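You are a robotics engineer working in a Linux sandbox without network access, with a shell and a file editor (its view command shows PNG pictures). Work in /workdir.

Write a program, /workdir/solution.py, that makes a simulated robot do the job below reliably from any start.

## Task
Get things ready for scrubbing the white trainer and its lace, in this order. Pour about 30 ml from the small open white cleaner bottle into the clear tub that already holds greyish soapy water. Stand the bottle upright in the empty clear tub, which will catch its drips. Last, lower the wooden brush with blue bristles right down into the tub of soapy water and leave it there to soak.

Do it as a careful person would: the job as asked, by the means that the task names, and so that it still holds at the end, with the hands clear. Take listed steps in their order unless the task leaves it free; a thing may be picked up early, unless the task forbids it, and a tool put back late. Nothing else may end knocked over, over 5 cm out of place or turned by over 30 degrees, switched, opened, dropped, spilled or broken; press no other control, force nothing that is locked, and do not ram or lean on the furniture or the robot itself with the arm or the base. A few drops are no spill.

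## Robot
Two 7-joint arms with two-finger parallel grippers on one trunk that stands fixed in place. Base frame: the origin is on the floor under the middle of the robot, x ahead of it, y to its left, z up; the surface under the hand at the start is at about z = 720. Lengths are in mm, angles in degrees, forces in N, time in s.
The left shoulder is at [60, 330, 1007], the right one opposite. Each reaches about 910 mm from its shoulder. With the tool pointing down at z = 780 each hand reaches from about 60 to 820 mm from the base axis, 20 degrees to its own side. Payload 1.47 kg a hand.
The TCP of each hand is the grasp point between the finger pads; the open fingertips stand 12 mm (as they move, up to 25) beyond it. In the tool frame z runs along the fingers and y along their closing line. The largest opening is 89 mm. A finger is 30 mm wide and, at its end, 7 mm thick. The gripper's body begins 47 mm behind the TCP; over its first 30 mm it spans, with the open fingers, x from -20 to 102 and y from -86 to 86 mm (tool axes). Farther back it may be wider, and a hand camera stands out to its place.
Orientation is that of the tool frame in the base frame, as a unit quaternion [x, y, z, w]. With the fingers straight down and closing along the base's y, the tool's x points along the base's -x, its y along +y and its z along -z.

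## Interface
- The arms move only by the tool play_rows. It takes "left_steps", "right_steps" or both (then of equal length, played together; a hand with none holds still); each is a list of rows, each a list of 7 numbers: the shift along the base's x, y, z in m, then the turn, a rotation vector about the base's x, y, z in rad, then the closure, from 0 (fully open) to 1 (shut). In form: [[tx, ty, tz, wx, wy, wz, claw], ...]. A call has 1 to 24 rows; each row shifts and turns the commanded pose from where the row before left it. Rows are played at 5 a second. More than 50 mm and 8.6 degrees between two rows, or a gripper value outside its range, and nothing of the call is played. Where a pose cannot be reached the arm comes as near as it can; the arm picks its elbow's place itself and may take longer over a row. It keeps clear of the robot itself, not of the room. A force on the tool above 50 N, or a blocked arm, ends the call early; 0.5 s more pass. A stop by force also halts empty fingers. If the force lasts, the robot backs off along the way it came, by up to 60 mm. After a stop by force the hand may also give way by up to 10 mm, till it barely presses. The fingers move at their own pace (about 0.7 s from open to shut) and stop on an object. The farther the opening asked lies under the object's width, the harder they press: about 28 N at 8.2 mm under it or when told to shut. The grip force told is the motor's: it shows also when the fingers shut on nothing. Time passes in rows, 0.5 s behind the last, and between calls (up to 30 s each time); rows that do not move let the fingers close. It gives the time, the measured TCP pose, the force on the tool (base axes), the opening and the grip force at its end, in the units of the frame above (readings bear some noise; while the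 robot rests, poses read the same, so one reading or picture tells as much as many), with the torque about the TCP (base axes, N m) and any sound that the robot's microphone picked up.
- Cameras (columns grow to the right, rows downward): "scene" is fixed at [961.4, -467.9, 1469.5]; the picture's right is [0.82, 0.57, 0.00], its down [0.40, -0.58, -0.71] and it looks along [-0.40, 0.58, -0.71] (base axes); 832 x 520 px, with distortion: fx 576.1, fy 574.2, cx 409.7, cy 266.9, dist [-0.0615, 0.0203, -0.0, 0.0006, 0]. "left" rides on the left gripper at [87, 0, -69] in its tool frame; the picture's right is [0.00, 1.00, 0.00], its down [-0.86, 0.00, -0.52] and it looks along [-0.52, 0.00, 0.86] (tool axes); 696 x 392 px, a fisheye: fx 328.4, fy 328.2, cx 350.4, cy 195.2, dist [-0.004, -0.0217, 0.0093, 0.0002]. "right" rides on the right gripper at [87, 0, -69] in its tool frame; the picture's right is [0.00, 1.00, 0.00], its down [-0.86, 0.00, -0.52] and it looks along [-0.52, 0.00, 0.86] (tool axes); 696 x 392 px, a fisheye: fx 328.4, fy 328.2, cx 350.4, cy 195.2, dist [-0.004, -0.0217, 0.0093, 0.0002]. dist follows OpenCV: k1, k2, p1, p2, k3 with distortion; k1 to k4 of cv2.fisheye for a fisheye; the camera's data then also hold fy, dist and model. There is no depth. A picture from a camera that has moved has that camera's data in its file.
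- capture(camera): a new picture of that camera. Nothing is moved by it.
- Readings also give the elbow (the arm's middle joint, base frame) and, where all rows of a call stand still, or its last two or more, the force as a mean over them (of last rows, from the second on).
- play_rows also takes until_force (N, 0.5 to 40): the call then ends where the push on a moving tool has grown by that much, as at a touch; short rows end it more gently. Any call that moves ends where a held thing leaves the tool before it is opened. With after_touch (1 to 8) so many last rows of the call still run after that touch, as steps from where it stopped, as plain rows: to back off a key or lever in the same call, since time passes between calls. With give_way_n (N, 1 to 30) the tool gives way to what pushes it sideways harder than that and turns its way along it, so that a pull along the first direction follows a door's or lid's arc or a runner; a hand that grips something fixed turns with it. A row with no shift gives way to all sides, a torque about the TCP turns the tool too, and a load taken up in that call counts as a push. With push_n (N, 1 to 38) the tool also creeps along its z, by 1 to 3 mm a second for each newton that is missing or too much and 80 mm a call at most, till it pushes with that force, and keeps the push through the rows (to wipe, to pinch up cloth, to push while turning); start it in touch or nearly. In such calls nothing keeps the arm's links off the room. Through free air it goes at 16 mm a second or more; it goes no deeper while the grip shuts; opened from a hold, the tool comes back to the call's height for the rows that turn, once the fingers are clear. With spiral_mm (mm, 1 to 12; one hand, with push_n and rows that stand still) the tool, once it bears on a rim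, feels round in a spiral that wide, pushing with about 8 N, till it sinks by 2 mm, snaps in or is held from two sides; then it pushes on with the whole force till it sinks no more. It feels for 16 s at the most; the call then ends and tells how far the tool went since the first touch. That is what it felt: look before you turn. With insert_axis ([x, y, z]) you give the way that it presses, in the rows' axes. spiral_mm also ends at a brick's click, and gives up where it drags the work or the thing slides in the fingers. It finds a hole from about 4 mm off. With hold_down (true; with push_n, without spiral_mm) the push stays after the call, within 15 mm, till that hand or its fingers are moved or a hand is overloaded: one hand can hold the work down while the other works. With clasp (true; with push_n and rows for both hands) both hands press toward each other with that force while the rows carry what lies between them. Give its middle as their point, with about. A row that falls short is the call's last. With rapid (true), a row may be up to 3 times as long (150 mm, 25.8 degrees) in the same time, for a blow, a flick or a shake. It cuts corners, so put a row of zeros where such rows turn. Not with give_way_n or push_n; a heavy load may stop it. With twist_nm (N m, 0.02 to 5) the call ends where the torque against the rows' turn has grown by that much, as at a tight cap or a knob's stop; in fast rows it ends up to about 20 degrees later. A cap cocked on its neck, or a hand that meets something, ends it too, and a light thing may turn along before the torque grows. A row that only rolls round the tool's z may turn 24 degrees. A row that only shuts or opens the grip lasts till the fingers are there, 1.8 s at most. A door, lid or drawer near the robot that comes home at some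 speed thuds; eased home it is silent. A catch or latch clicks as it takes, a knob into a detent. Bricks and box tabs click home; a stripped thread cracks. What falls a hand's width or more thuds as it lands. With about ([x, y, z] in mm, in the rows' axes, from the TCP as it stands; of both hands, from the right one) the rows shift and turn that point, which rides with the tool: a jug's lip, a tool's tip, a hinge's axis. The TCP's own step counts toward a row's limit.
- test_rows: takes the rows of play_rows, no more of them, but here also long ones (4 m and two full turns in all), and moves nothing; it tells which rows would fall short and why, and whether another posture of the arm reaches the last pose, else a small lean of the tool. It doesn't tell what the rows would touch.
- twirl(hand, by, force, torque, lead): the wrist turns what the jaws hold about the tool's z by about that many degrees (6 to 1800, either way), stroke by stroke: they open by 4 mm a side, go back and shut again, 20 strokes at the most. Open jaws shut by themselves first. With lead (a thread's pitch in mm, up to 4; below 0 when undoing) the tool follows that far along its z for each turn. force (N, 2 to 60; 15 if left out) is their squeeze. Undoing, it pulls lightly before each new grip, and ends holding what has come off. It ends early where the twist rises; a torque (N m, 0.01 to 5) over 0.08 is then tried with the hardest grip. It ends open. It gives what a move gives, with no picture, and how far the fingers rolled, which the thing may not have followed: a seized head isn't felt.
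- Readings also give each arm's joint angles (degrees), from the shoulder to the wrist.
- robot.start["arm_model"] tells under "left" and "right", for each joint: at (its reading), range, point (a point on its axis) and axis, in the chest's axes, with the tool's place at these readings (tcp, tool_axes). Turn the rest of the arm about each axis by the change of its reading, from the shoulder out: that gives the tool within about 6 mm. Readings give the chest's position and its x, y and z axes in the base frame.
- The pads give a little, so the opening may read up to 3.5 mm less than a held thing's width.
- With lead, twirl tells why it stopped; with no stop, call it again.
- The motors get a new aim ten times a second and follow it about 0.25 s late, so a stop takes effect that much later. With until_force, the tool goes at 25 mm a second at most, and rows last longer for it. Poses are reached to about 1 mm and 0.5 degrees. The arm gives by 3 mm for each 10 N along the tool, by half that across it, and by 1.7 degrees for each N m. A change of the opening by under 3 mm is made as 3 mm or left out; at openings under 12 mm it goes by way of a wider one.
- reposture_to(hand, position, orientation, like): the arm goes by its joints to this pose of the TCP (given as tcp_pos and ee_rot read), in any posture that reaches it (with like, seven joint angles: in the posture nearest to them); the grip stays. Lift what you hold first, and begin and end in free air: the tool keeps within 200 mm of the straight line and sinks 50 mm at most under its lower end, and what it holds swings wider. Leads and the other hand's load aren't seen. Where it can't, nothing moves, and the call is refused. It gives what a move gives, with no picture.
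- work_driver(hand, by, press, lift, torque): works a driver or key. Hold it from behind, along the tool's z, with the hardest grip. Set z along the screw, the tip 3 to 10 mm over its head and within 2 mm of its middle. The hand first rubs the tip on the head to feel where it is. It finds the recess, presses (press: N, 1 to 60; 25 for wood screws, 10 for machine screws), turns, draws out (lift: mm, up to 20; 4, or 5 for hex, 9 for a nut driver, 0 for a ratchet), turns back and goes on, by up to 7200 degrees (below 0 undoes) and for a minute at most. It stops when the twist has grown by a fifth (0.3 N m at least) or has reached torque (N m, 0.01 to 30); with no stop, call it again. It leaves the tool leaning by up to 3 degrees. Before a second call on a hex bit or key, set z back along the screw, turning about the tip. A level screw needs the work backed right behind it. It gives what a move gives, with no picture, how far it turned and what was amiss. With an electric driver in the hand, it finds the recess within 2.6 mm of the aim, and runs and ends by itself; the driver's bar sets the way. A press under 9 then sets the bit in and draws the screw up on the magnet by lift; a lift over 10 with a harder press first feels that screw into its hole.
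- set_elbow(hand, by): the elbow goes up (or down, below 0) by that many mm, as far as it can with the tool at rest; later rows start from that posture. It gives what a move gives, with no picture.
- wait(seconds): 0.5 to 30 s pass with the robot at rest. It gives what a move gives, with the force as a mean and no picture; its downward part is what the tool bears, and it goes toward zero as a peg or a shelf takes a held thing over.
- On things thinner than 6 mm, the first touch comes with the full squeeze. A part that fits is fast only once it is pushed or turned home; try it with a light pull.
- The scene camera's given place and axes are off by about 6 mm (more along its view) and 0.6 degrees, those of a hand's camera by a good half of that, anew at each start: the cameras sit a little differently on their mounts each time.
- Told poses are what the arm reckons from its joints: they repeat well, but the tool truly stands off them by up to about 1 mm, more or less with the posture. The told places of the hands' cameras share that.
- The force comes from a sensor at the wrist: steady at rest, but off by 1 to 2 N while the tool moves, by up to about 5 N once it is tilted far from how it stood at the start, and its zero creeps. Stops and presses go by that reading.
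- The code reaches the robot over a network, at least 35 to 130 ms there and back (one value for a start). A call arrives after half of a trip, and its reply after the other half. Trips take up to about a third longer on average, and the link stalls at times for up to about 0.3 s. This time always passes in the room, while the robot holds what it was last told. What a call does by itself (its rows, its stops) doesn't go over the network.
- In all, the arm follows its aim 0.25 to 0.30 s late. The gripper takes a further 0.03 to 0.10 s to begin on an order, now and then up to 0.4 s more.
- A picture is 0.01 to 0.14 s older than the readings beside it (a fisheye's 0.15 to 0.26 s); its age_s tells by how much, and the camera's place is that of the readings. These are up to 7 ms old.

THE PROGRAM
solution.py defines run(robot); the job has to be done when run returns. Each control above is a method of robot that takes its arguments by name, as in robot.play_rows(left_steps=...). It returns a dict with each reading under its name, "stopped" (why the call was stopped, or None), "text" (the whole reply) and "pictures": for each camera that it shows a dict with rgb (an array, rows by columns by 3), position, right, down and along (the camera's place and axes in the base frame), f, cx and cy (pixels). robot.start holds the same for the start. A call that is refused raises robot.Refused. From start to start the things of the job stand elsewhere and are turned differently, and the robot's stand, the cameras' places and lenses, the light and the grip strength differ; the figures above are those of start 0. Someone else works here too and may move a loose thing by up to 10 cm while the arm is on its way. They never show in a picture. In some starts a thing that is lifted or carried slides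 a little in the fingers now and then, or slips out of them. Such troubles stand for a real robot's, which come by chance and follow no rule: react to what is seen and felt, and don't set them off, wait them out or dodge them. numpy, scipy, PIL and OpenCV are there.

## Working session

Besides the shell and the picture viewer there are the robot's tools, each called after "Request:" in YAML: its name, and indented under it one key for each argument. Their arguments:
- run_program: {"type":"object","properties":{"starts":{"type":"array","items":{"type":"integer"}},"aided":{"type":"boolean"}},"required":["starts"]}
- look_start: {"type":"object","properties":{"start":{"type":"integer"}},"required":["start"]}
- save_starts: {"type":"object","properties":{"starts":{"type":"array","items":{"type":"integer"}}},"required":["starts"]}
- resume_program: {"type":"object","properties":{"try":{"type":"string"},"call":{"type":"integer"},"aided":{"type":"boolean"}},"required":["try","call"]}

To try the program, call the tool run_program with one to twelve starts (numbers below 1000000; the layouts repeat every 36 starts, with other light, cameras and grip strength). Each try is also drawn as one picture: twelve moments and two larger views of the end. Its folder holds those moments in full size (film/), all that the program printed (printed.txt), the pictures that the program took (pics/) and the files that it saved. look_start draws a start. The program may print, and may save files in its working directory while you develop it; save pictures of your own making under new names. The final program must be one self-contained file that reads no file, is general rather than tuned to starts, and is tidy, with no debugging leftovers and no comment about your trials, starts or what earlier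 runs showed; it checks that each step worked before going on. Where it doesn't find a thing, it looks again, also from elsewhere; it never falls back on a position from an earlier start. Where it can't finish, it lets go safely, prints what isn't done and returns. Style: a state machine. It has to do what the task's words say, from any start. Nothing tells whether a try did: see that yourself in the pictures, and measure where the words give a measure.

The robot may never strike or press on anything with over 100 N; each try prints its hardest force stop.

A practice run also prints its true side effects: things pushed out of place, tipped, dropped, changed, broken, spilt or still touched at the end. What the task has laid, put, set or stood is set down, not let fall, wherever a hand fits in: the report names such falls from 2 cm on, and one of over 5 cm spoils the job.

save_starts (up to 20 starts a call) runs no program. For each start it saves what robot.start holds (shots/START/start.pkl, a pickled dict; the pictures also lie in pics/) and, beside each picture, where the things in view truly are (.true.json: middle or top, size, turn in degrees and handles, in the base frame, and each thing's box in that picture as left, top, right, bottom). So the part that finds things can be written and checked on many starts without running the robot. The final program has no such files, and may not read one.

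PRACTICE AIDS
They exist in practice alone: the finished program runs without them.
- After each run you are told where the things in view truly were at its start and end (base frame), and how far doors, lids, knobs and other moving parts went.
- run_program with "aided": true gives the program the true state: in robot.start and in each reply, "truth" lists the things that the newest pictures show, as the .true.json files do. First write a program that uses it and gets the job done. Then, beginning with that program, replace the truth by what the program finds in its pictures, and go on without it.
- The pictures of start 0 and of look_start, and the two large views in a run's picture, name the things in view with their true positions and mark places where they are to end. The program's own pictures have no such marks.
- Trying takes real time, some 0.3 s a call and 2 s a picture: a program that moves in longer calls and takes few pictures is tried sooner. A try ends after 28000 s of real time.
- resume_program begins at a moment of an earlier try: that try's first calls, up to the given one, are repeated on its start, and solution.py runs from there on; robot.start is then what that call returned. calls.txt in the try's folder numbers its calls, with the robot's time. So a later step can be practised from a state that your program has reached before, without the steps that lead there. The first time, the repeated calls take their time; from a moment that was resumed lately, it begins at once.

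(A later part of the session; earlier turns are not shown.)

```bash
cd /workdir && cat src/d_job.py
```

```text
# ---------------------------------------------------------------- grips

BrushGrip = namedtuple("BrushGrip", "position rotation lean offset opening")
TUB_LEAN = 21
# The tilts at which the bottle stops running, and the ml that it then still holds.
STOP_TILTS = np.array([76.0, 88.0, 92.8, 96.0, 100.0, 106.0])
STOP_CONTENTS = np.array([70.0, 41.5, 25.0, 16.3, 7.0, 0.0])


def plan_bottle_grip(arm, bottle, tubs, setback):
    """Pose of a side grip on the standing bottle that is within reach and clear of the tubs.

    The hand stays about setback mm short of the bottle's axis, so that its camera looks into the mouth aslant.
    """
    outline = gripper_outline(72)
    best_cost, best = np.inf, None
    for swing, pitch, short in itertools.product(range(-45, 46, 15), (35, 32, 30), range(0, 19, 2)):
        yaw = arm.yaw_to(bottle) + swing
        rotation = facing(yaw, pitch)
        position = at_height(bottle, TABLE + BOTTLE_GRIP_HEIGHT) - short * heading(yaw)
        clearance = min(tub_clearance(tub, position + outline @ rotation.T) for tub in tubs)
        cost = (abs(swing) / 30 + (35 - pitch) / 5 + ((short + 2 * (35 - pitch) - setback) / 6) ** 2
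                + max(0, 10 - clearance) ** 2 / 10)
        if cost < best_cost and arm.reaches(position, rotation):
            best_cost, best = cost, (position, rotation)
    if best is None:
        raise Trouble("the bottle is out of reach")
    return best


def plan_brush_grip(arm, brush, tubs, bottle, bumps):
    """A grip across the lying brush that is clear of the tubs and the bottle, or None.

    A far brush is reached by leaning the hand along it; one that lies crosswise also needs the fingers to come
    down askew, so that it turns into line as they shut. Grips that lean little enough to enter the tub come first.
    After bumps into something beside the brush, the fingers open less and try its two ends in turn.
    """
    yaw = arm.yaw_to(brush.xy)
    crosswise = fold(brush.yaw - yaw)
    sign = np.sign(crosswise)

    def cost(skew, roll, lean, offset, opening):
        return ((skew / 30) ** 2 + (roll / 9) ** 2 + (lean / 40) ** 2 + (offset / 15) ** 2 + 2.5 * (lean > TUB_LEAN)
                + (72 - opening) / 20)

    def clearance(points):
        above = np.maximum(points[:, 2] - TUB_FLOOR - BOTTLE_HEIGHT, 0)
        beside = np.maximum(np.linalg.norm(points[:, :2] - bottle, axis=1) - BOTTLE_RADIUS, 0)
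        return min(np.hypot(above, beside).min() - 12, *(tub_clearance(tub, points) for tub in tubs))

    offsets, openings = ([25 if bumps % 2 else -25], [58]) if bumps else ([0, 10, 20, -20], [72, 58])
    choices = sorted(itertools.product(range(0, 36, 5), range(0, 13, 3), range(0, 52, 3), offsets, openings),
                     key=lambda choice: cost(*choice))
    for least_clearance, (skew, roll, lean, offset, opening) in itertools.product((5, -6), choices):
        grip_yaw = yaw + crosswise - sign * skew
        rotation = turn(heading(grip_yaw), -sign * roll) @ facing(grip_yaw, 90 - lean)
        opening = min(FULL_OPENING, opening + skew)
        position = at_height(brush.xy, TABLE + 32) - offset * heading(yaw + crosswise) - 16 * rotation[:, 2] * (1, 1, 0)
        if not arm.reaches(position, rotation):
            continue
        outline = np.vstack([gripper_outline(width) for width in (44, opening)]) @ rotation.T
        position[2] = TABLE + 6 - outline[:, 2].min()
        if arm.reaches(position, rotation) and clearance(position + outline) > least_clearance:
            return BrushGrip(position, rotation, lean, offset, opening)
    return None


class HeldBottle:
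    """The bottle in an arm's fingers, in the tool frame, kept up to date from the hand's pictures."""

    def __init__(self, arm, mouth):
        self.arm = arm
        self.axis = arm.rotation.T @ UP
        self.mouth = self.gauged_mouth = arm.rotation.T @ (mouth - arm.position)

    @property
    def pitch(self):
        """The tool's dip that holds the bottle upright."""
        return np.degrees(np.arcsin(-self.axis[2]))

    @property
    def tilt(self):
        return np.degrees(np.arccos(np.clip(self.arm.rotation[2] @ self.axis, -1, 1)))

    def outline(self):
        return np.vstack([ring(self.mouth - depth * self.axis, self.axis, radius, 12)
                          for depth, radius in ((0, 12), (SHOULDER_DEPTH, BOTTLE_RADIUS),
                                                (BOTTLE_HEIGHT, BOTTLE_RADIUS))])

    def spheres(self):
        return [(self.arm.position + self.arm.rotation @ (self.mouth - depth * self.axis), BOTTLE_RADIUS + 2)
                for depth in range(15, 115, 15)]

    def follow(self, view):
        """Find the bottle in the hand's picture, and tell how far its mouth has slid since it was last gauged."""
        position, rotation = self.arm.position, self.arm.rotation
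        mouth, axis = position + rotation @ self.mouth, rotation @ self.axis
        for _ in range(2):
            mouth = find_mouth(view, mouth, axis)
            if mouth is None:
                raise Trouble("the bottle's mouth is not seen in the hand")
            slide = np.linalg.norm(rotation.T @ (mouth - position) - self.gauged_mouth)
            if slide < 1.5:
                break
            mouth, axis = find_lean(view, mouth, axis, rotation[:, 1], 2 * slide)
        self.mouth, self.axis = rotation.T @ (mouth - position), rotation.T @ axis
        if self.mouth @ self.axis < 26:
            raise Trouble("the bottle has slid too far down")
        if not 26 < self.pitch < 46:
            raise Trouble("the bottle has turned too far in the fingers")
        return slide

    def gauge(self, view):
        """Ml in the upright bottle, or None; also refines its axis."""
        slide = self.follow(view)
        position, rotation = self.arm.position, self.arm.rotation
        contents, axis = look_into_bottle(view, position + rotation @ self.mouth, rotation @ self.axis, rotation[:, 1],
                                          min(2 + 2 * slide, 4))
        self.axis, self.gauged_mouth = rotation.T @ axis, self.mouth
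        return contents

    def standing_pose(self, xy, base):
        """Pose that holds the bottle upright with its foot at a place."""
        rotation = facing(self.arm.yaw_to(xy), self.pitch)
        return at_height(xy, base + BOTTLE_HEIGHT) - rotation @ self.mouth, rotation

    def pouring_pose(self, xy, tilt):
        """Pose that tilts the bottle with its lip over a place, hand and bottle just clear of the tub's rim.

        It tips nearly sideways, so that a pivot between the fingers hardly changes its tilt; close to the shoulder
        it tips more forward, which bends the wrist less.
        """
        sideways = np.interp(self.arm.distance_to(xy), (440, 590), (58, 80))
        rotation = turn(heading(90 - self.arm.side * sideways), tilt) @ facing(0, self.pitch)
        rotation = turn(UP, self.arm.yaw_to(xy) - bearing(rotation[:, 2])) @ rotation
        axis = rotation @ self.axis
        lip = rotation @ self.mouth - MOUTH_RADIUS * (UP - axis[2] * axis)
        lowest = (np.vstack([self.outline(), gripper_outline(40)]) @ rotation[2]).min()
        wrist = -247 * rotation[2, 2] - 76
        return at_height(xy - lip[:2], max(TUB_RIM + 12 - lowest, TABLE + 75 - wrist)), rotation


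def tilt_that_leaves(contents):
    return np.interp(contents, STOP_CONTENTS[::-1], STOP_TILTS[::-1])


def contents_left_by(tilt):
    return np.interp(tilt, STOP_TILTS, STOP_CONTENTS)


# ---------------------------------------------------------------- the job

class Job:
    """The state machine. Each state is a method that returns the next state, or None at the end."""

    TRAVEL_HEIGHT = TABLE + 240
    CARRY_HEIGHT = TABLE + 205
    MOST_VISITS = 20

    def __init__(self, robot):
        self.link = Link(robot)
        self.arms = [Arm(self.link, name) for name in ("left", "right")]
        self.visits = Counter()
        self.scene_error = np.zeros(3)
        self.bottle = self.brush = self.wet_tub = self.dry_tub = None
        self.held_bottle = self.brush_grip = self.taken_from = None
        self.tub_losses = 0
        self.bumps = []
        self.full_readings = []
        self.last_tilt = self.poured = 0.0
        self.dosed = self.bottle_stands = self.brush_soaks = self.hands_clear = False

    def run(self):
        state = self.survey
        while state and self.visits[self.withdraw] < self.MOST_VISITS:
            if self.visits[state] == self.MOST_VISITS:
                state = self.withdraw
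            self.visits[state] += 1
            try:
                state = state()
            except Trouble as trouble:
                print(f"{state.__name__}: {trouble}")
                state = self.withdraw if state == self.withdraw else self.recover
        self.report()

    def next_step(self):
        if not self.bottle_stands:
            return self.take_bottle
        return self.withdraw if self.brush_soaks else self.take_brush

    def report(self):
        steps = {"pouring the cleaner": self.dosed, "standing the bottle in the empty tub": self.bottle_stands,
                 "putting the brush in the soapy water": self.brush_soaks, "moving the hands clear": self.hands_clear}
        if all(steps.values()):
            print(f"Done: about {self.poured:.0f} ml poured, the bottle stands in the empty tub, the brush soaks.")
        else:
            print("Not done:", "; ".join(step for step, done in steps.items() if not done))

    # ---- looking

    def look(self, *cameras):
        """New views of the named cameras, with the robot at rest."""
        self.link.call("wait", seconds=0.5)
        return [self.view(camera) for camera in cameras]

    def view(self, camera):
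        spheres = self.load_spheres()
        for arm in self.arms:
            links, gripper = arm.spheres()
            spheres += gripper if arm.name == camera else links + gripper
        picture = self.link.robot.capture(camera=camera)["pictures"][camera]
        return View(picture, spheres, self.scene_error if camera == "scene" else 0)

    def load_spheres(self):
        """Middles and radii of balls that cover what the working hand holds."""
        if self.brush_grip:
            position, rotation = self.brush_pose(Place(np.zeros(2), 0), 0)
            middles = (np.linspace((-36, 0, 17), (36, 0, 17), 5) - position) @ rotation
            return [(self.arm.position + self.arm.rotation @ middle, 28.0) for middle in middles]
        return self.held_bottle.spheres() if self.held_bottle else []

    def look_here(self):
        return self.look(self.arm.name, "scene")

    def look_over(self, xy, short, height, pitch):
        """Bring the working hand to stand short of a place, but not so near that the arm winds up, and look."""
        arm = self.arm
        short = min(short, arm.distance_to(xy) - NEAREST_REACH)
        yaw = arm.yaw_to(xy)
        rotation = facing(yaw, pitch)
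        position = arm.within_reach(at_height(xy, height) - (short - 20) * heading(yaw), rotation) - 20 * heading(yaw)
        if arm.held_width:
            arm.move(position, rotation)
        else:
            arm.rise_to(self.TRAVEL_HEIGHT)
            arm.swing_to(position, rotation)
        return self.look_here()

    def locate_bottle(self, views):
        """Find the bottle near its last place, and tell how far off that was."""
        last, self.bottle = self.bottle, find_bottle(views, Area(self.bottle, SHIFT_RANGE))
        self.bottle_stands = self.dosed and outline_distance(self.dry_tub, WATER_HALF, self.bottle) < -8
        return np.linalg.norm(self.bottle - last)

    def locate_brush(self, views):
        """Find the brush near its last place, and tell how far its ends were off."""
        last, self.brush = self.brush, find_brush(views, Area(self.brush.xy, SHIFT_RANGE))
        self.brush_soaks = outline_distance(self.wet_tub, WATER_HALF, self.brush.xy) < -12
        return np.hypot(np.linalg.norm(self.brush.xy - last.xy), fold(self.brush.yaw - last.yaw))

    def locate_tub(self, views, tub, other):
        """Follow a tub. Each loss leads to a new survey, after which a fainter sight of it will do."""
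        place = follow_tub(views, tub, other, max(0.33 - 0.08 * self.tub_losses, 0.1))
        if place is None:
            self.tub_losses += 1
            raise Trouble("the tub is not seen")
        return place

    def wet_tub_stayed(self, views):
        last, self.wet_tub = self.wet_tub, self.locate_tub(views, self.wet_tub, self.dry_tub)
        return self.wet_tub is last

    def dry_tub_stayed(self, views):
        last, self.dry_tub = self.dry_tub, self.locate_tub(views, self.dry_tub, self.wet_tub)
        return self.dry_tub is last

    def gauge(self, view):
        """Ml in the held bottle: the median of all levels seen before the pour, or None if none was seen.

        After it, the level and what the last tilt leaves count alike; a shallow rest shows no clean level.
        """
        contents = self.held_bottle.gauge(view)
        if self.last_tilt:
            expected = contents_left_by(self.last_tilt)
            return (expected + (contents or expected)) / 2
        if contents:
            self.full_readings.append(contents)
        return np.median(self.full_readings) if self.full_readings else None

    # ---- moves that several states share

    def choose_arm(self, *places):
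        """Take the arm that is nearest to the farthest of the places, and park the other."""
        self.arm = min(self.arms, key=lambda arm: max(arm.distance_to(xy) - spare for xy, spare in places))
        self.park(*(arm for arm in self.arms if arm is not self.arm))

    def park(self, *arms):
        for arm in arms:
            position = np.array([470.0, arm.side * 400.0, 1040.0])
            if np.linalg.norm(arm.position - position) > 10:
                arm.rise_to(self.TRAVEL_HEIGHT)
                arm.swing_to(position, facing(-arm.side * 10, 45))

    def bring_bottle_to(self, xy):
        """Carry the bottle upright to where the hand sees a tub; give the views and the ml in the bottle."""
        for _ in range(3):
            pitch = self.held_bottle.pitch
            views = self.look_over(xy, 140, self.CARRY_HEIGHT, pitch)
            contents = self.gauge(views[0])
            if abs(self.held_bottle.pitch - pitch) < 2.5:
                return views, contents
        raise Trouble("the bottle keeps turning in the fingers")

    def tilt_bottle(self, tilt, rate):
        """Go to a tilt by rate degrees a row, with the lip over the soapy tub."""
        bottle = self.held_bottle
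        tilts = np.linspace(bottle.tilt, tilt, int(abs(tilt - bottle.tilt) / rate) + 2)[1:]
        poses = [bottle.pouring_pose(self.wet_tub.xy, tilt) for tilt in tilts]
        self.arm.play(poses)
        self.arm.confirm(*poses[-1])

    def choose_brush_grip(self):
        bumps = sum(np.linalg.norm(xy - self.brush.xy) < 15 for xy in self.bumps)
        return plan_brush_grip(self.arm, self.brush, (self.wet_tub, self.dry_tub), self.bottle, bumps)

    def brush_pose(self, place, base):
        """Pose that holds the gripped brush level at a place."""
        grip = self.brush_grip
        rotation = facing(place.yaw, 90 - grip.lean)
        position = at_height(place.xy, base + grip.position[2] - TABLE)
        return position - grip.offset * heading(place.yaw) - 16 * rotation[:, 2] * (1, 1, 0), rotation

    def let_go(self, opening):
        """Open the fingers and rise. Shut ones rise first: their tips may stand in the bottle's mouth."""
        arm = self.arm
        self.held_bottle = self.brush_grip = None
        if arm.is_shut:
            arm.open_to(0.0)
            arm.rise_to(arm.position[2] + 40, step=10)
        arm.open_to(opening)
        arm.rise_to(TABLE + 165, step=10)

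    def put_back(self):
        """Let the fingers come to rest, set what is still in them down where it was taken, and let go."""
        arm = self.arm
        self.link.call("wait", seconds=1)
        if arm.closure == 1 and not arm.is_shut:
            arm.held_width = None
            position, rotation = self.taken_from
            if self.held_bottle:
                if self.held_bottle.tilt > 25:
                    self.tilt_bottle(0, 4)
                rotation = facing(bearing(rotation[:, 2]), self.held_bottle.pitch)
            if np.linalg.norm(arm.position[:2] - position[:2]) > 25:
                arm.rise_to(self.CARRY_HEIGHT)
                arm.move(arm.within_reach(at_height(position, self.CARRY_HEIGHT), rotation), rotation)
            arm.lower_onto(position, rotation, np.inf)
        self.let_go(max(arm.opening, 58))

    # ---- states

    def survey(self):
        """Find the four things from both hands, each time from somewhat other places."""
        aside = (0, 70, -70)[(self.visits[self.survey] - 1) % 3]
        views = []
        for arm in self.arms:
            arm.rise_to(self.TRAVEL_HEIGHT)
        self.park(*self.arms)
        views += self.look("left", "right")
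        self.scene_error = np.zeros(3)
        scene = self.view("scene")
        for ahead, middle, pitch in ((560, -60, 48), (650, 0, 26)):
            for arm in self.arms:
                arm.swing_to(np.array([ahead, middle + aside + arm.side * 175.0, 980.0]), facing(-arm.side * 16, pitch))
            views += self.look("left", "right")
        tubs = find_tubs(views)
        if self.wet_tub:
            self.wet_tub, self.dry_tub = sorted(tubs, key=lambda tub: tub.xy @ (self.dry_tub.xy - self.wet_tub.xy))
        else:
            self.wet_tub, self.dry_tub = wet_then_dry(views, tubs)
        self.scene_error = camera_error(scene, tubs)
        self.bottle, self.brush = find_bottle(views, BENCH), find_brush(views, BENCH)
        self.locate_bottle(views)
        self.locate_brush(views)
        return self.next_step()

    def take_bottle(self):
        """Grip the bottle from the side and lift it."""
        self.choose_arm((self.bottle, 50), (self.wet_tub.xy, 0), (self.dry_tub.xy, 0))
        arm, tubs = self.arm, (self.wet_tub, self.dry_tub)
        setback = 7 if self.visits[self.take_bottle] % 2 else 11
        arm.open_to(72)
        self.locate_bottle(self.look_over(self.bottle, 70, self.TRAVEL_HEIGHT, 32))
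        for _ in range(4):
            position, rotation = plan_bottle_grip(arm, self.bottle, tubs, setback)
            arm.rise_to(position[2] + 85)
            arm.move(position + 85 * UP, rotation)
            if self.locate_bottle(self.look_here()) > 12:
                continue
            position, rotation = plan_bottle_grip(arm, self.bottle, tubs, setback)
            arm.move(position + 70 * UP, rotation)
            if arm.move(position, rotation, step=5, touch=6):
                raise Trouble("the hand met something beside the bottle")
            arm.confirm(position, rotation, 10)
            views = self.look_here()
            mouth = find_mouth(views[0], at_height(self.bottle, TABLE + BOTTLE_HEIGHT), UP)
            if mouth is not None and np.linalg.norm(mouth[:2] - self.bottle) < 10:
                break
            self.locate_bottle(views)
        else:
            raise Trouble("the bottle does not stay put")
        self.taken_from = arm.position, arm.rotation
        arm.shut_on(34, 44)
        self.held_bottle = HeldBottle(arm, mouth)
        self.gauge(self.look(arm.name)[0])
        arm.rise_to(self.CARRY_HEIGHT, step=12)
        self.gauge(self.look(arm.name)[0])
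        return self.stand_bottle if self.dosed else self.pour

    def pour(self):
        """Gauge the bottle; while the dose is short, tilt it just so far that the missing part runs out.

        A top-up goes beyond the dose's own tilt by a bounded step, so that one wrong reading cannot empty the bottle.
        """
        bottle = self.held_bottle
        views, contents = self.bring_bottle_to(self.wet_tub.xy)
        if contents is None:
            raise Trouble("the cleaner's level is not seen")
        full = np.median(self.full_readings)
        self.poured = full - contents
        held_back = contents - contents_left_by(self.last_tilt) if self.last_tilt else 0.0
        tilt = tilt_that_leaves(full - DOSE_ML - min(held_back, 7))
        if self.poured > DOSE_ML - 4 or contents < 3 or tilt < self.last_tilt + 0.5:
            self.dosed = True
            return self.stand_bottle
        if not self.wet_tub_stayed(views):
            return self.pour
        self.arm.move(*bottle.pouring_pose(self.wet_tub.xy, 0))
        self.tilt_bottle(tilt_that_leaves(contents) - 18, 4)
        views, tub = self.look_here(), self.wet_tub
        if bottle.follow(views[0]) < 3 and self.locate_tub(views, tub, self.dry_tub) is tub:
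            self.tilt_bottle(tilt, 1.5)
            self.link.call("wait", seconds=6)
            self.last_tilt = tilt
        self.tilt_bottle(0, 4)
        return self.pour

    def stand_bottle(self):
        """Set the bottle down in the middle of the empty tub and let go."""
        arm, bottle = self.arm, self.held_bottle
        views, _ = self.bring_bottle_to(self.dry_tub.xy)
        if not self.dry_tub_stayed(views):
            return self.stand_bottle
        hover = bottle.standing_pose(self.dry_tub.xy, TUB_RIM + 25)
        arm.move(*hover)
        arm.confirm(*hover)
        views = self.look_here()
        ready = bottle.follow(views[0]) < 3 and self.dry_tub_stayed(views)
        if not (ready and arm.lower_onto(*bottle.standing_pose(self.dry_tub.xy, TUB_FLOOR), 15)):
            arm.rise_to(self.CARRY_HEIGHT)
            return self.stand_bottle
        self.bottle = self.dry_tub.xy
        self.let_go(58)
        views = self.look_here()
        self.dry_tub_stayed(views)
        self.locate_bottle(views)
        if not self.bottle_stands:
            raise Trouble("the bottle does not stand in the empty tub")
        return self.next_step()

    def take_brush(self):
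        """Grip the brush across its back and lift it."""
        self.choose_arm((self.brush.xy, 0), (self.wet_tub.xy, 0))
        arm = self.arm
        self.locate_brush(self.look_over(self.brush.xy, 70, self.TRAVEL_HEIGHT, 45))
        for _ in range(4):
            grip = self.choose_brush_grip()
            if grip is None:
                return self.drag_brush
            arm.open_to(grip.opening)
            hover = arm.within_reach(grip.position + 85 * UP, grip.rotation)
            arm.move(hover, grip.rotation)
            if self.locate_brush(self.look_here()) > 14:
                continue
            grip = self.choose_brush_grip() or grip
            arm.open_to(grip.opening)
            arm.move(arm.within_reach(grip.position + 45 * UP, grip.rotation), grip.rotation, step=15)
            if arm.move(grip.position, grip.rotation, step=4, touch=6) and arm.position[2] > grip.position[2] + 6:
                self.bumps.append(self.brush.xy)
                raise Trouble("the hand met something beside the brush")
            arm.confirm(grip.position, grip.rotation, 10)
            if self.locate_brush(self.look_here()) < 12:
                break
            arm.rise_to(hover[2])
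        else:
            raise Trouble("the brush does not stay put")
        self.taken_from, self.brush_grip = (arm.position, arm.rotation), grip
        arm.shut_on(30, 50)
        arm.rise_to(arm.position[2] + 50, step=10)
        return self.soak_brush if grip.lean <= TUB_LEAN else self.fetch_brush

    def drag_brush(self):
        """Press the shut fingertips on a brush that lies too far off to grip, and draw it nearer."""
        arm = self.arm
        yaw = arm.yaw_to(self.brush.xy)
        rotation = facing(yaw, 35)
        fingertip = rotation @ (-15, 0, fingertip_reach(0))
        position = arm.within_reach(at_height(self.brush.xy, TABLE + BRUSH_HEIGHT) - fingertip, rotation)
        if outline_distance(self.brush, BRUSH_HALF, position + fingertip) > -4:
            raise Trouble("the brush is out of reach")
        arm.open_to(0.0)
        arm.move(arm.within_reach(position + 40 * UP, rotation), rotation)
        if arm.move(position - 16 * UP, rotation, step=3, touch=3):
            pull = -70 * heading(yaw)
            arm.move(arm.position + pull - 2 * UP, step=6)
            self.brush = Place(self.brush.xy + pull[:2], self.brush.yaw)
        arm.rise_to(TABLE + 130, step=15)
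        return self.take_brush

    def fetch_brush(self):
        """Lay a far brush down nearer and in line with the arm, where it can be gripped more steeply."""
        arm = self.arm
        yaw = arm.yaw_to(self.brush.xy)
        spot = Place(self.brush.xy - max(0, arm.distance_to(self.brush.xy) - 775) * heading(yaw)[:2], yaw)
        position, rotation = self.brush_pose(spot, TABLE)
        arm.move(position + 45 * UP, rotation, step=15)
        if not arm.lower_onto(position, rotation, 30):
            raise Trouble("the brush does not come to rest on the table")
        self.brush = spot
        self.let_go(70)
        return self.take_brush

    def soak_brush(self):
        """Lower the brush to the floor of the soapy tub and let go."""
        arm = self.arm
        arm.rise_to(TABLE + 170)
        yaw = arm.yaw_to(self.wet_tub.xy)
        place = Place(self.wet_tub.xy, yaw + fold(self.wet_tub.yaw - yaw))
        for height in (TUB_RIM + 90, TUB_RIM + 25):
            hover = self.brush_pose(place, height)
            arm.move(*hover)
            arm.confirm(*hover)
            if not self.wet_tub_stayed(self.look_here()):
                return self.soak_brush
        if not arm.lower_onto(*self.brush_pose(place, TUB_FLOOR), 30):
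            return self.soak_brush
        self.brush = place
        self.let_go(arm.opening + 8)
        views = self.look_here()
        self.wet_tub_stayed(views)
        self.locate_brush(views)
        if not self.brush_soaks:
            raise Trouble("the brush does not lie in the soapy tub")
        return self.next_step()

    def recover(self):
        """Put back whatever is still in the fingers, and look at everything anew."""
        self.put_back()
        return self.survey

    def withdraw(self):
        """The last state, whether the job is done or given up: empty the hand and move both hands clear."""
        self.put_back()
        self.park(*self.arms)
        self.hands_clear = True


def run(robot):
    Job(robot).run()
```

Request:
run_program:
  starts: [1076,1112,1082,1083,1084,1085,1086,1087,1088,1089,1090,1091]

```text
start 1076: the program ran to its end; ended at 177 s after 107 calls; force stops 0; side effects: none; picture: runs/035_start1076/film.png
truly, at the start (base frame, mm): white cleaner bottle middle [927.0, -175.0, 777.0], turned 63.0 degrees; right plastic tub middle [526.0, -233.0, 751.0], turned -89.0 degrees; left plastic tub middle [612.0, -367.0, 751.0], turned 86.0 degrees; blue scrubbing brush middle [733.0, -65.0, 737.0], turned -18.0 degrees; purple toothbrush middle [574.0, -38.0, 728.0], turned 40.0 degrees; white shoelace middle [555.0, 230.0, 735.0]
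truly, at the end (base frame, mm): white cleaner bottle middle [605.0, -368.0, 781.0], turned 36.0 degrees; right plastic tub middle [526.0, -232.0, 751.0], turned -89.0 degrees; left plastic tub middle [611.0, -367.0, 751.0], turned 86.0 degrees; blue scrubbing brush middle [523.0, -228.0, 741.0], turned 0.0 degrees; lace loop middle [590.0, 617.0, 813.0]; white shoelace middle [555.0, 230.0, 735.0]; unlaced white trainer middle [680.0, 286.0, 773.0], turned -138.0 degrees; laced white trainer middle [584.0, 640.0, 777.0], turned -2.0 degrees; sponge middle [730.0, -530.0, 736.0]
truly, parts that move: spray bottle trigger turns from 0 (shut) to 20 (open) degrees: -0 at the start, -0 to -0 on the way, -0 at the end
Done: about 30 ml poured, the bottle stands in the empty tub, the brush soaks.

start 1112: the program ran to its end; ended at 178 s after 107 calls; force stops 0; side effects: none; picture: runs/035_start1112/film.png
truly, at the start (base frame, mm): white cleaner bottle middle [927.0, -175.0, 777.0], turned 63.0 degrees; right plastic tub middle [526.0, -233.0, 751.0], turned -89.0 degrees; left plastic tub middle [612.0, -367.0, 751.0], turned 86.0 degrees; blue scrubbing brush middle [733.0, -65.0, 737.0], turned -18.0 degrees; purple toothbrush middle [574.0, -39.0, 728.0], turned 40.0 degrees; black suede brush middle [630.0, 59.0, 730.0], turned -20.0 degrees; white shoelace middle [555.0, 229.0, 735.0]; red cloth middle [739.0, 154.0, 733.0], its own corners [[571.0, 159.0, 743.0], [752.0, 144.0, 725.0], [830.0, 237.0, 723.0], [788.0, 163.0, 773.0]], 45% lying open; unlaced white trainer middle [680.0, 286.0, 773.0], turned -138.0 degrees; sponge middle [730.0, -530.0, 736.0]
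truly, at the end (base frame, mm): white cleaner bottle middle [612.0, -369.0, 781.0], turned 49.0 degrees; right plastic tub middle [526.0, -233.0, 751.0], turned -89.0 degrees; left plastic tub middle [612.0, -367.0, 751.0], turned 86.0 degrees; blue scrubbing brush middle [521.0, -236.0, 741.0], turned 0.0 degrees; lace loop middle [590.0, 617.0, 813.0]; lace end middle [607.0, 643.0, 814.0]; white shoelace middle [555.0, 229.0, 735.0]; lace loop middle [574.0, 669.0, 817.0]; unlaced white trainer middle [680.0, 286.0, 773.0], turned -138.0 degrees; laced white trainer middle [584.0, 640.0, 777.0], turned -2.0 degrees; sponge middle [730.0, -530.0, 736.0]
truly, parts that move: spray bottle trigger turns from 0 (shut) to 20 (open) degrees: -0 at the start, -0 to -0 on the way, -0 at the end
Done: about 30 ml poured, the bottle stands in the empty tub, the brush soaks.

start 1082: the program ran to its end; ended at 185 s after 106 calls; force stops 0; side effects: none; picture: runs/035_start1082/film.png
truly, at the start (base frame, mm): white cleaner bottle middle [889.0, 25.0, 777.0], turned 115.0 degrees; right plastic tub middle [580.0, 10.0, 751.0], turned 0.0 degrees; left plastic tub middle [629.0, -173.0, 751.0], turned -81.0 degrees; blue scrubbing brush middle [762.0, 166.0, 737.0], turned 107.0 degrees; purple toothbrush middle [574.0, 161.0, 728.0], turned 40.0 degrees; black suede brush middle [630.0, 259.0, 730.0], turned -20.0 degrees; white shoelace middle [555.0, 429.0, 735.0]; sponge middle [730.0, -330.0, 736.0]
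truly, at the end (base frame, mm): white cleaner bottle middle [632.0, -172.0, 781.0], turned 94.0 degrees; right plastic tub middle [580.0, 10.0, 751.0], turned 0.0 degrees; left plastic tub middle [629.0, -173.0, 751.0], turned -81.0 degrees; blue scrubbing brush middle [580.0, 11.0, 741.0], turned 90.0 degrees; white shoelace middle [555.0, 429.0, 735.0]; unlaced white trainer middle [680.0, 486.0, 773.0], turned -138.0 degrees; black suede brush middle [630.0, 259.0, 730.0], turned -20.0 degrees; sponge middle [730.0, -330.0, 736.0]; purple toothbrush middle [574.0, 161.0, 728.0], turned 40.0 degrees; red cloth middle [739.0, 354.0, 733.0], its own corners [[571.0, 359.0, 743.0], [752.0, 344.0, 725.0], [831.0, 437.0, 723.0], [788.0, 363.0, 773.0]], 45% lying open
truly, parts that move: spray bottle trigger turns from 0 (shut) to 20 (open) degrees: -0 at the start, -0 to -0 on the way, -0 at the end
Done: about 31 ml poured, the bottle stands in the empty tub, the brush soaks.

start 1083: the program ran to its end; ended at 192 s after 108 calls; force stops 0; side effects: none; picture: runs/035_start1083/film.png
truly, at the start (base frame, mm): white cleaner bottle middle [735.0, -82.0, 777.0], turned -34.0 degrees; right plastic tub middle [630.0, -40.0, 751.0], turned 0.0 degrees; left plastic tub middle [796.0, -204.0, 751.0], turned -88.0 degrees; blue scrubbing brush middle [843.0, 97.0, 737.0], turned -164.0 degrees; purple toothbrush middle [624.0, 111.0, 728.0], turned 40.0 degrees; white shoelace middle [605.0, 379.0, 735.0]; black suede brush middle [680.0, 209.0, 730.0], turned -20.0 degrees
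truly, at the end (base frame, mm): white cleaner bottle middle [796.0, -201.0, 781.0], turned -37.0 degrees; right plastic tub middle [630.0, -40.0, 751.0], turned 0.0 degrees; left plastic tub middle [796.0, -204.0, 751.0], turned -88.0 degrees; blue scrubbing brush middle [629.0, -32.0, 741.0], turned 90.0 degrees; white shoelace middle [605.0, 379.0, 735.0]; unlaced white trainer middle [730.0, 436.0, 773.0], turned -138.0 degrees; black suede brush middle [680.0, 209.0, 730.0], turned -20.0 degrees; sponge middle [780.0, -380.0, 736.0]
truly, parts that move: spray bottle trigger turns from 0 (shut) to 20 (open) degrees: -0 at the start, -0 to -0 on the way, -0 at the end; small spray bottle trigger turns from 0 (shut) to 20 (open) degrees: -0 at the start, -0 to -0 on the way, -0 at the end
Done: about 30 ml poured, the bottle stands in the empty tub, the brush soaks.

start 1084: the program ran to its end; ended at 178 s after 106 calls; force stops 0; side effects: none; picture: runs/035_start1084/film.png
truly, at the start (base frame, mm): white cleaner bottle middle [810.0, 221.0, 777.0], turned 153.0 degrees; right plastic tub middle [580.0, 60.0, 751.0], turned 0.0 degrees; left plastic tub middle [650.0, -110.0, 751.0], turned -90.0 degrees; blue scrubbing brush middle [725.0, 166.0, 737.0], turned 64.0 degrees; purple toothbrush middle [574.0, 211.0, 728.0], turned 40.0 degrees; sponge middle [730.0, -280.0, 736.0]
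truly, at the end (base frame, mm): white cleaner bottle middle [647.0, -108.0, 781.0], turned 125.0 degrees; right plastic tub middle [580.0, 60.0, 751.0], turned 0.0 degrees; left plastic tub middle [650.0, -110.0, 751.0], turned -90.0 degrees; blue scrubbing brush middle [581.0, 62.0, 741.0], turned -90.0 degrees; white shoelace middle [555.0, 479.0, 735.0]; black suede brush middle [630.0, 309.0, 730.0], turned -20.0 degrees; purple toothbrush middle [574.0, 211.0, 728.0], turned 40.0 degrees; unlaced white trainer middle [680.0, 536.0, 773.0], turned -138.0 degrees; red cloth middle [739.0, 404.0, 733.0], its own corners [[571.0, 409.0, 743.0], [752.0, 394.0, 725.0], [831.0, 487.0, 723.0], [788.0, 413.0, 773.0]], 45% lying open; sponge middle [730.0, -280.0, 736.0]
truly, parts that move: spray bottle trigger turns from 0 (shut) to 20 (open) degrees: -0 at the start, -0 to -0 on the way, -0 at the end
Done: about 31 ml poured, the bottle stands in the empty tub, the brush soaks.

start 1085: the program ran to its end; ended at 253 s after 150 calls; force stops 0; side effects: none; picture: runs/035_start1085/film.png
truly, at the start (base frame, mm): white cleaner bottle middle [760.0, -147.0, 777.0], turned -129.0 degrees; right plastic tub middle [568.0, -6.0, 751.0], turned -111.0 degrees; left plastic tub middle [600.0, -185.0, 751.0], turned 97.0 degrees; blue scrubbing brush middle [809.0, 141.0, 737.0], turned -47.0 degrees; purple toothbrush middle [574.0, 161.0, 728.0], turned 40.0 degrees; black suede brush middle [630.0, 259.0, 730.0], turned -20.0 degrees; white shoelace middle [555.0, 429.0, 735.0]; sponge middle [730.0, -330.0, 736.0]
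truly, at the end (base frame, mm): white cleaner bottle middle [599.0, -186.0, 781.0], turned -129.0 degrees; right plastic tub middle [568.0, -6.0, 751.0], turned -111.0 degrees; left plastic tub middle [600.0, -185.0, 751.0], turned 97.0 degrees; blue scrubbing brush middle [568.0, -3.0, 741.0], turned -20.0 degrees; white shoelace middle [555.0, 429.0, 735.0]; unlaced white trainer middle [680.0, 486.0, 773.0], turned -138.0 degrees; black suede brush middle [630.0, 259.0, 730.0], turned -20.0 degrees; sponge middle [730.0, -330.0, 736.0]; purple toothbrush middle [574.0, 161.0, 728.0], turned 40.0 degrees; red cloth middle [739.0, 354.0, 733.0], its own corners [[571.0, 359.0, 743.0], [752.0, 344.0, 725.0], [831.0, 437.0, 723.0], [788.0, 363.0, 773.0]], 45% lying open
truly, parts that move: spray bottle trigger turns from 0 (shut) to 20 (open) degrees: -0 at the start, -0 to -0 on the way, -0 at the end
take_brush: the held thing has slipped
Done: about 30 ml poured, the bottle stands in the empty tub, the brush soaks.

start 1086: the program ran to its end; ended at 188 s after 107 calls; force stops 0; side effects: none; picture: runs/035_start1086/film.png
truly, at the start (base frame, mm): white cleaner bottle middle [716.0, 108.0, 777.0], turned -63.0 degrees; right plastic tub middle [625.0, 5.0, 751.0], turned -94.0 degrees; left plastic tub middle [650.0, -160.0, 751.0], turned -90.0 degrees; blue scrubbing brush middle [808.0, 148.0, 737.0], turned -81.0 degrees; purple toothbrush middle [574.0, 161.0, 728.0], turned 40.0 degrees; black suede brush middle [630.0, 259.0, 730.0], turned -20.0 degrees; white shoelace middle [555.0, 429.0, 735.0]
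truly, at the end (base frame, mm): white cleaner bottle middle [653.0, -160.0, 781.0], turned -88.0 degrees; right plastic tub middle [625.0, 5.0, 751.0], turned -94.0 degrees; left plastic tub middle [650.0, -160.0, 751.0], turned -90.0 degrees; blue scrubbing brush middle [625.0, 9.0, 741.0], turned -4.0 degrees; white shoelace middle [555.0, 429.0, 735.0]; unlaced white trainer middle [680.0, 486.0, 773.0], turned -138.0 degrees; black suede brush middle [630.0, 259.0, 730.0], turned -20.0 degrees; sponge middle [730.0, -330.0, 736.0]; purple toothbrush middle [574.0, 161.0, 728.0], turned 40.0 degrees; red cloth middle [739.0, 354.0, 733.0], its own corners [[571.0, 359.0, 743.0], [752.0, 344.0, 725.0], [831.0, 437.0, 723.0], [788.0, 363.0, 773.0]], 45% lying open
truly, parts that move: spray bottle trigger turns from 0 (shut) to 20 (open) degrees: -0 at the start, -0 to -0 on the way, -0 at the end
Done: about 31 ml poured, the bottle stands in the empty tub, the brush soaks.

start 1087: the program ran to its end; ended at 191 s after 106 calls; force stops 0; side effects: none; picture: runs/035_start1087/film.png
truly, at the start (base frame, mm): white cleaner bottle middle [862.0, 237.0, 777.0], turned -7.0 degrees; right plastic tub middle [598.0, 48.0, 751.0], turned -115.0 degrees; left plastic tub middle [650.0, -110.0, 751.0], turned -90.0 degrees; blue scrubbing brush middle [794.0, 172.0, 737.0], turned -178.0 degrees; sponge middle [730.0, -280.0, 736.0]; purple toothbrush middle [574.0, 211.0, 728.0], turned 40.0 degrees
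truly, at the end (base frame, mm): white cleaner bottle middle [644.0, -102.0, 781.0], turned -37.0 degrees; right plastic tub middle [598.0, 48.0, 751.0], turned -115.0 degrees; left plastic tub middle [650.0, -110.0, 751.0], turned -90.0 degrees; blue scrubbing brush middle [598.0, 49.0, 741.0], turned 155.0 degrees; white shoelace middle [555.0, 479.0, 735.0]; black suede brush middle [630.0, 309.0, 730.0], turned -20.0 degrees; purple toothbrush middle [574.0, 211.0, 728.0], turned 40.0 degrees; unlaced white trainer middle [680.0, 536.0, 773.0], turned -138.0 degrees; red cloth middle [739.0, 404.0, 733.0], its own corners [[571.0, 409.0, 743.0], [752.0, 394.0, 725.0], [831.0, 487.0, 723.0], [788.0, 413.0, 773.0]], 45% lying open; sponge middle [730.0, -280.0, 736.0]
truly, parts that move: spray bottle trigger turns from 0 (shut) to 20 (open) degrees: -0 at the start, -0 to -0 on the way, -0 at the end
Done: about 30 ml poured, the bottle stands in the empty tub, the brush soaks.

start 1088: the program ran to its end; ended at 192 s after 107 calls; force stops 0; side effects: none; picture: runs/035_start1088/film.png
truly, at the start (base frame, mm): white cleaner bottle middle [862.0, -108.0, 777.0], turned -10.0 degrees; right plastic tub middle [602.0, 47.0, 751.0], turned -115.0 degrees; left plastic tub middle [700.0, -110.0, 751.0], turned -90.0 degrees; blue scrubbing brush middle [812.0, 194.0, 737.0], turned 55.0 degrees; purple toothbrush middle [624.0, 211.0, 728.0], turned 40.0 degrees
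truly, at the end (base frame, mm): white cleaner bottle middle [698.0, -109.0, 781.0], turned -8.0 degrees; right plastic tub middle [602.0, 47.0, 751.0], turned -115.0 degrees; left plastic tub middle [700.0, -110.0, 751.0], turned -90.0 degrees; blue scrubbing brush middle [603.0, 44.0, 741.0], turned -23.0 degrees; white shoelace middle [605.0, 479.0, 735.0]; black suede brush middle [680.0, 309.0, 730.0], turned -20.0 degrees; purple toothbrush middle [624.0, 211.0, 728.0], turned 40.0 degrees; unlaced white trainer middle [730.0, 536.0, 773.0], turned -138.0 degrees; red cloth middle [789.0, 404.0, 733.0], its own corners [[621.0, 409.0, 743.0], [802.0, 394.0, 725.0], [881.0, 487.0, 723.0], [838.0, 413.0, 773.0]], 45% lying open
truly, parts that move: spray bottle trigger turns from 0 (shut) to 20 (open) degrees: -0 at the start, -0 to -0 on the way, -0 at the end; small spray bottle trigger turns from 0 (shut) to 20 (open) degrees: -0 at the start, -0 to -0 on the way, -0 at the end
Done: about 31 ml poured, the bottle stands in the empty tub, the brush soaks.

start 1089: the program ran to its end; ended at 179 s after 110 calls; force stops 0; side effects: none; picture: runs/035_start1089/film.png
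truly, at the start (base frame, mm): white cleaner bottle middle [914.0, 247.0, 777.0], turned -131.0 degrees; right plastic tub middle [529.0, 5.0, 751.0], turned 87.0 degrees; left plastic tub middle [598.0, -172.0, 751.0], turned -70.0 degrees; blue scrubbing brush middle [787.0, 160.0, 737.0], turned -172.0 degrees; purple toothbrush middle [574.0, 161.0, 728.0], turned 40.0 degrees; lace loop middle [590.0, 817.0, 813.0]
truly, at the end (base frame, mm): white cleaner bottle middle [597.0, -173.0, 781.0], turned -159.0 degrees; right plastic tub middle [529.0, 5.0, 751.0], turned 87.0 degrees; left plastic tub middle [598.0, -172.0, 751.0], turned -70.0 degrees; blue scrubbing brush middle [527.0, 4.0, 741.0], turned 177.0 degrees; white shoelace middle [555.0, 429.0, 735.0]; unlaced white trainer middle [680.0, 486.0, 773.0], turned -138.0 degrees; black suede brush middle [630.0, 259.0, 730.0], turned -20.0 degrees; sponge middle [730.0, -330.0, 736.0]; purple toothbrush middle [574.0, 161.0, 728.0], turned 40.0 degrees; red cloth middle [739.0, 354.0, 733.0], its own corners [[571.0, 359.0, 743.0], [752.0, 344.0, 725.0], [831.0, 437.0, 723.0], [788.0, 363.0, 773.0]], 45% lying open
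truly, parts that move: spray bottle trigger turns from 0 (shut) to 20 (open) degrees: -0 at the start, -0 to -0 on the way, -0 at the end
Done: about 35 ml poured, the bottle stands in the empty tub, the brush soaks.

start 1090: the program ran to its end; ended at 222 s after 134 calls; force stops 0; side effects: none; picture: runs/035_start1090/film.png
truly, at the start (base frame, mm): white cleaner bottle middle [709.0, 5.0, 777.0], turned 65.0 degrees; right plastic tub middle [526.0, 71.0, 751.0], turned -89.0 degrees; left plastic tub middle [696.0, -123.0, 751.0], turned -113.0 degrees; blue scrubbing brush middle [795.0, 208.0, 737.0], turned 5.0 degrees; purple toothbrush middle [574.0, 211.0, 728.0], turned 40.0 degrees; sponge middle [730.0, -280.0, 736.0]
truly, at the end (base frame, mm): white cleaner bottle middle [697.0, -123.0, 781.0], turned 53.0 degrees; right plastic tub middle [526.0, 71.0, 751.0], turned -89.0 degrees; left plastic tub middle [696.0, -123.0, 751.0], turned -113.0 degrees; blue scrubbing brush middle [524.0, 72.0, 741.0], turned 1.0 degrees; white shoelace middle [555.0, 479.0, 735.0]; black suede brush middle [630.0, 309.0, 730.0], turned -20.0 degrees; purple toothbrush middle [574.0, 211.0, 728.0], turned 40.0 degrees; unlaced white trainer middle [680.0, 536.0, 773.0], turned -138.0 degrees; red cloth middle [739.0, 404.0, 733.0], its own corners [[571.0, 409.0, 743.0], [752.0, 394.0, 725.0], [831.0, 487.0, 723.0], [788.0, 413.0, 773.0]], 45% lying open; sponge middle [730.0, -280.0, 736.0]
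truly, parts that move: spray bottle trigger turns from 0 (shut) to 20 (open) degrees: -0 at the start, -0 to -0 on the way, -0 at the end
Done: about 30 ml poured, the bottle stands in the empty tub, the brush soaks.

start 1091: the program ran to its end; ended at 188 s after 106 calls; force stops 0; side effects: none; picture: runs/035_start1091/film.png
truly, at the start (base frame, mm): white cleaner bottle middle [889.0, 84.0, 777.0], turned -9.0 degrees; right plastic tub middle [607.0, 13.0, 751.0], turned -87.0 degrees; left plastic tub middle [650.0, -160.0, 751.0], turned -90.0 degrees; blue scrubbing brush middle [742.0, 131.0, 737.0], turned 75.0 degrees; purple toothbrush middle [574.0, 161.0, 728.0], turned 40.0 degrees; black suede brush middle [630.0, 259.0, 730.0], turned -20.0 degrees; white shoelace middle [555.0, 429.0, 735.0]
truly, at the end (base frame, mm): white cleaner bottle middle [653.0, -161.0, 781.0], turned -33.0 degrees; right plastic tub middle [607.0, 13.0, 751.0], turned -87.0 degrees; left plastic tub middle [650.0, -160.0, 751.0], turned -90.0 degrees; blue scrubbing brush middle [610.0, 12.0, 741.0], turned -176.0 degrees; white shoelace middle [555.0, 429.0, 735.0]; unlaced white trainer middle [680.0, 486.0, 773.0], turned -138.0 degrees; black suede brush middle [630.0, 259.0, 730.0], turned -20.0 degrees; sponge middle [730.0, -330.0, 736.0]; purple toothbrush middle [574.0, 161.0, 728.0], turned 40.0 degrees; red cloth middle [739.0, 354.0, 733.0], its own corners [[571.0, 359.0, 743.0], [752.0, 344.0, 725.0], [831.0, 437.0, 723.0], [788.0, 363.0, 773.0]], 45% lying open
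truly, parts that move: spray bottle trigger turns from 0 (shut) to 20 (open) degrees: -0 at the start, -0 to -0 on the way, -0 at the end
Done: about 32 ml poured, the bottle stands in the empty tub, the brush soaks.
```

```bash
cd /workdir && cp solution.py dev/solution_v6.py && cd dev && python t_pa.py '035*' 2>&1 | tail -20
```

```text
035_start1076 ['30'] []
035_start1082 ['31'] [1825, 1829, 1833, 1835, 1839, 1859]
035_start1083 ['30'] [1896, 1946, 1957, 1958, 1969, 2012]
035_start1084 ['31'] [1902, 1903, 1934, 1960, 2005, 2034, 2037]
035_start1085 ['30'] [1612, 1691, 1838, 1850, 1918, 1976]
035_start1086 ['31'] [1553, 1753, 1958, 2085]
035_start1087 ['30'] [2052, 2092, 2127, 2201, 2229]
035_start1088 ['31'] [1671, 1685, 1746, 1746, 1822, 1835, 1856]
035_start1089 ['35'] []
035_start1090 ['30'] [1922, 1929, 1938, 1946, 1949, 1950, 1965, 1967, 1993, 2021]
035_start1091 ['32'] [1704, 1717, 1784, 2140, 2145]
035_start1112 ['30'] [1774, 1813, 1819, 1831, 1837, 1859]
```

View /workdir/runs/035_start1085/film.png

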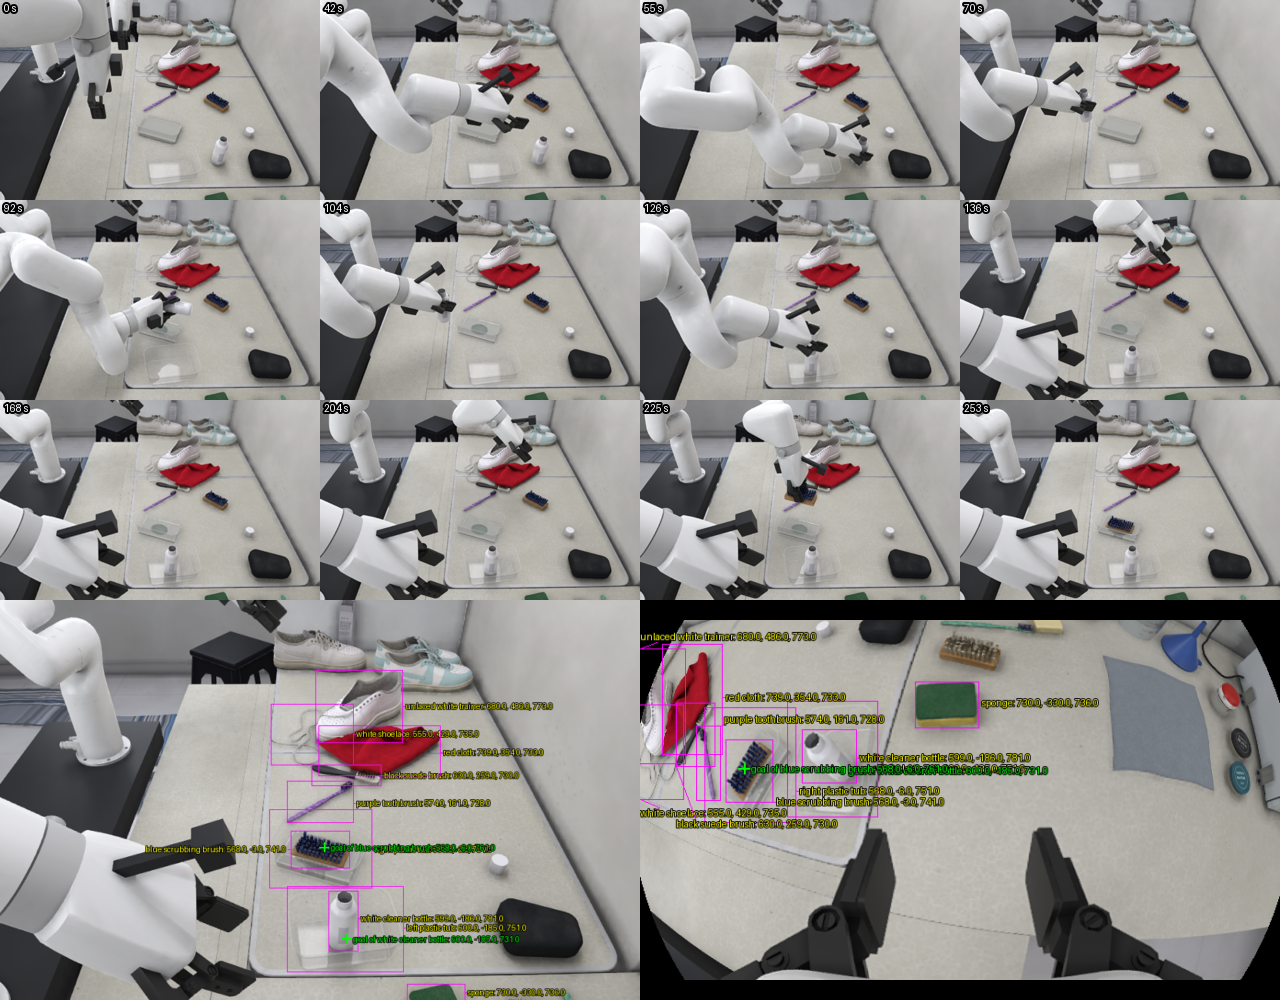

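```bash
cd /workdir && cat dev/t_ax.py; ls runs/035_start1089/pics | grep -v json | tr '\n' ' '; echo; sed -n 25,80p runs/035_start1089/calls.txt | cut -c1-110
```

```text
from L import *
import types
def toolpose(v):
    z=v.axes[2]*0.86+v.axes[1]*-0.52;x=-0.52*v.axes[2]-0.86*v.axes[1];R=Rotation.from_matrix(np.column_stack([x,v.axes[0],z])).as_matrix();return v.origin-R@(87,0,-69),R
if __name__=='__main__':
    run=sys.argv[1];ns=sys.argv[2:];v=pic(run,ns[0]);p,R=toolpose(v);arm=types.SimpleNamespace(position=p,rotation=R)
    m=find_mouth(v,at_height(p+10*heading(bearing(R[:,2])),834),UP);hb=HeldBottle(arm,m);ims=[]
    for n in ns[1:]:
        v=pic(run,n);arm.position,arm.rotation=toolpose(v)
        try:
            c=hb.gauge(v) if hb.tilt<30 else ('slide',round(hb.follow(v),1))
        except Trouble as t: c=t
        print(n,'hand pitch %.1f'%np.degrees(np.arcsin(-arm.rotation[2,2])),'believed %.1f'%hb.pitch,np.round(hb.mouth,1),c)
        im=v.rgb.copy()
        for d,r in((0,11.4),(112,18.8),(114,20),(26,20)):
            for u in v.project(ring(arm.position+arm.rotation@(hb.mouth-d*hb.axis),arm.rotation@hb.axis,r,24)): cv2.circle(im,tuple(int(round(x)) for x in u),0,(255,255,0) if d>100 else (255,0,0),-1)
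        ims.append(label(cv2.resize(np.clip(im[170:392,250:450]*1.2,0,255).astype(np.uint8),None,fx=1.35,fy=1.35),n))
    grid(ims,5,'a')
000_left.png 000_right.png 000_scene.png 005_left.png 006_right.png 007_scene.png 012_left.png 013_right.png 017_left.png 018_right.png 024_left.png 025_scene.png 028_left.png 029_scene.png 034_left.png 035_scene.png 038_left.png 042_left.png 046_left.png 047_scene.png 052_left.png 053_scene.png 062_left.png 063_scene.png 066_left.png 067_scene.png 070_left.png 071_scene.png 074_left.png 075_scene.png 082_left.png 083_scene.png 087_left.png 088_scene.png 092_left.png 093_scene.png 099_left.png 100_scene.png 107_left.png 108_scene.png 111_left.png 112_scene.png 119_left.png 120_scene.png 
25 49.4 s capture
26 49.5 s capture
27 50.5 s play_rows
28 54.1 s play_rows
29 55.2 s wait
30 55.2 s capture
31 55.3 s capture
32 58.1 s play_rows
33 59.1 s wait
34 59.2 s capture
35 63.1 s play_rows
36 64.2 s wait
37 64.2 s capture
38 68.9 s play_rows
39 69.9 s wait
40 70.0 s capture
41 70.1 s capture
42 73.5 s play_rows
43 77.5 s play_rows
44 78.6 s wait
45 78.6 s capture
46 78.7 s capture
47 86.3 s play_rows
48 92.9 s wait
49 98.1 s play_rows
50 99.5 s play_rows
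51 100.5 s wait
52 100.5 s capture
53 100.6 s capture
54 103.4 s play_rows
55 104.4 s wait
56 104.5 s capture
57 104.6 s capture
58 106.8 s play_rows
59 107.8 s wait
60 107.8 s capture
61 108.0 s capture
62 111.1 s play_rows
63 112.2 s wait
64 112.2 s capture
65 112.3 s capture
66 117.8 s play_rows
67 120.4 s play_rows
68 122.4 s play_rows
69 124.8 s play_rows
70 125.8 s wait
71 125.9 s capture
72 126.0 s capture
73 128.5 s play_rows
74 130.3 s reposture_to
75 131.3 s wait
76 131.4 s capture
77 131.4 s capture
78 133.6 s play_rows
79 135.7 s play_rows
80 136.8 s wait
```

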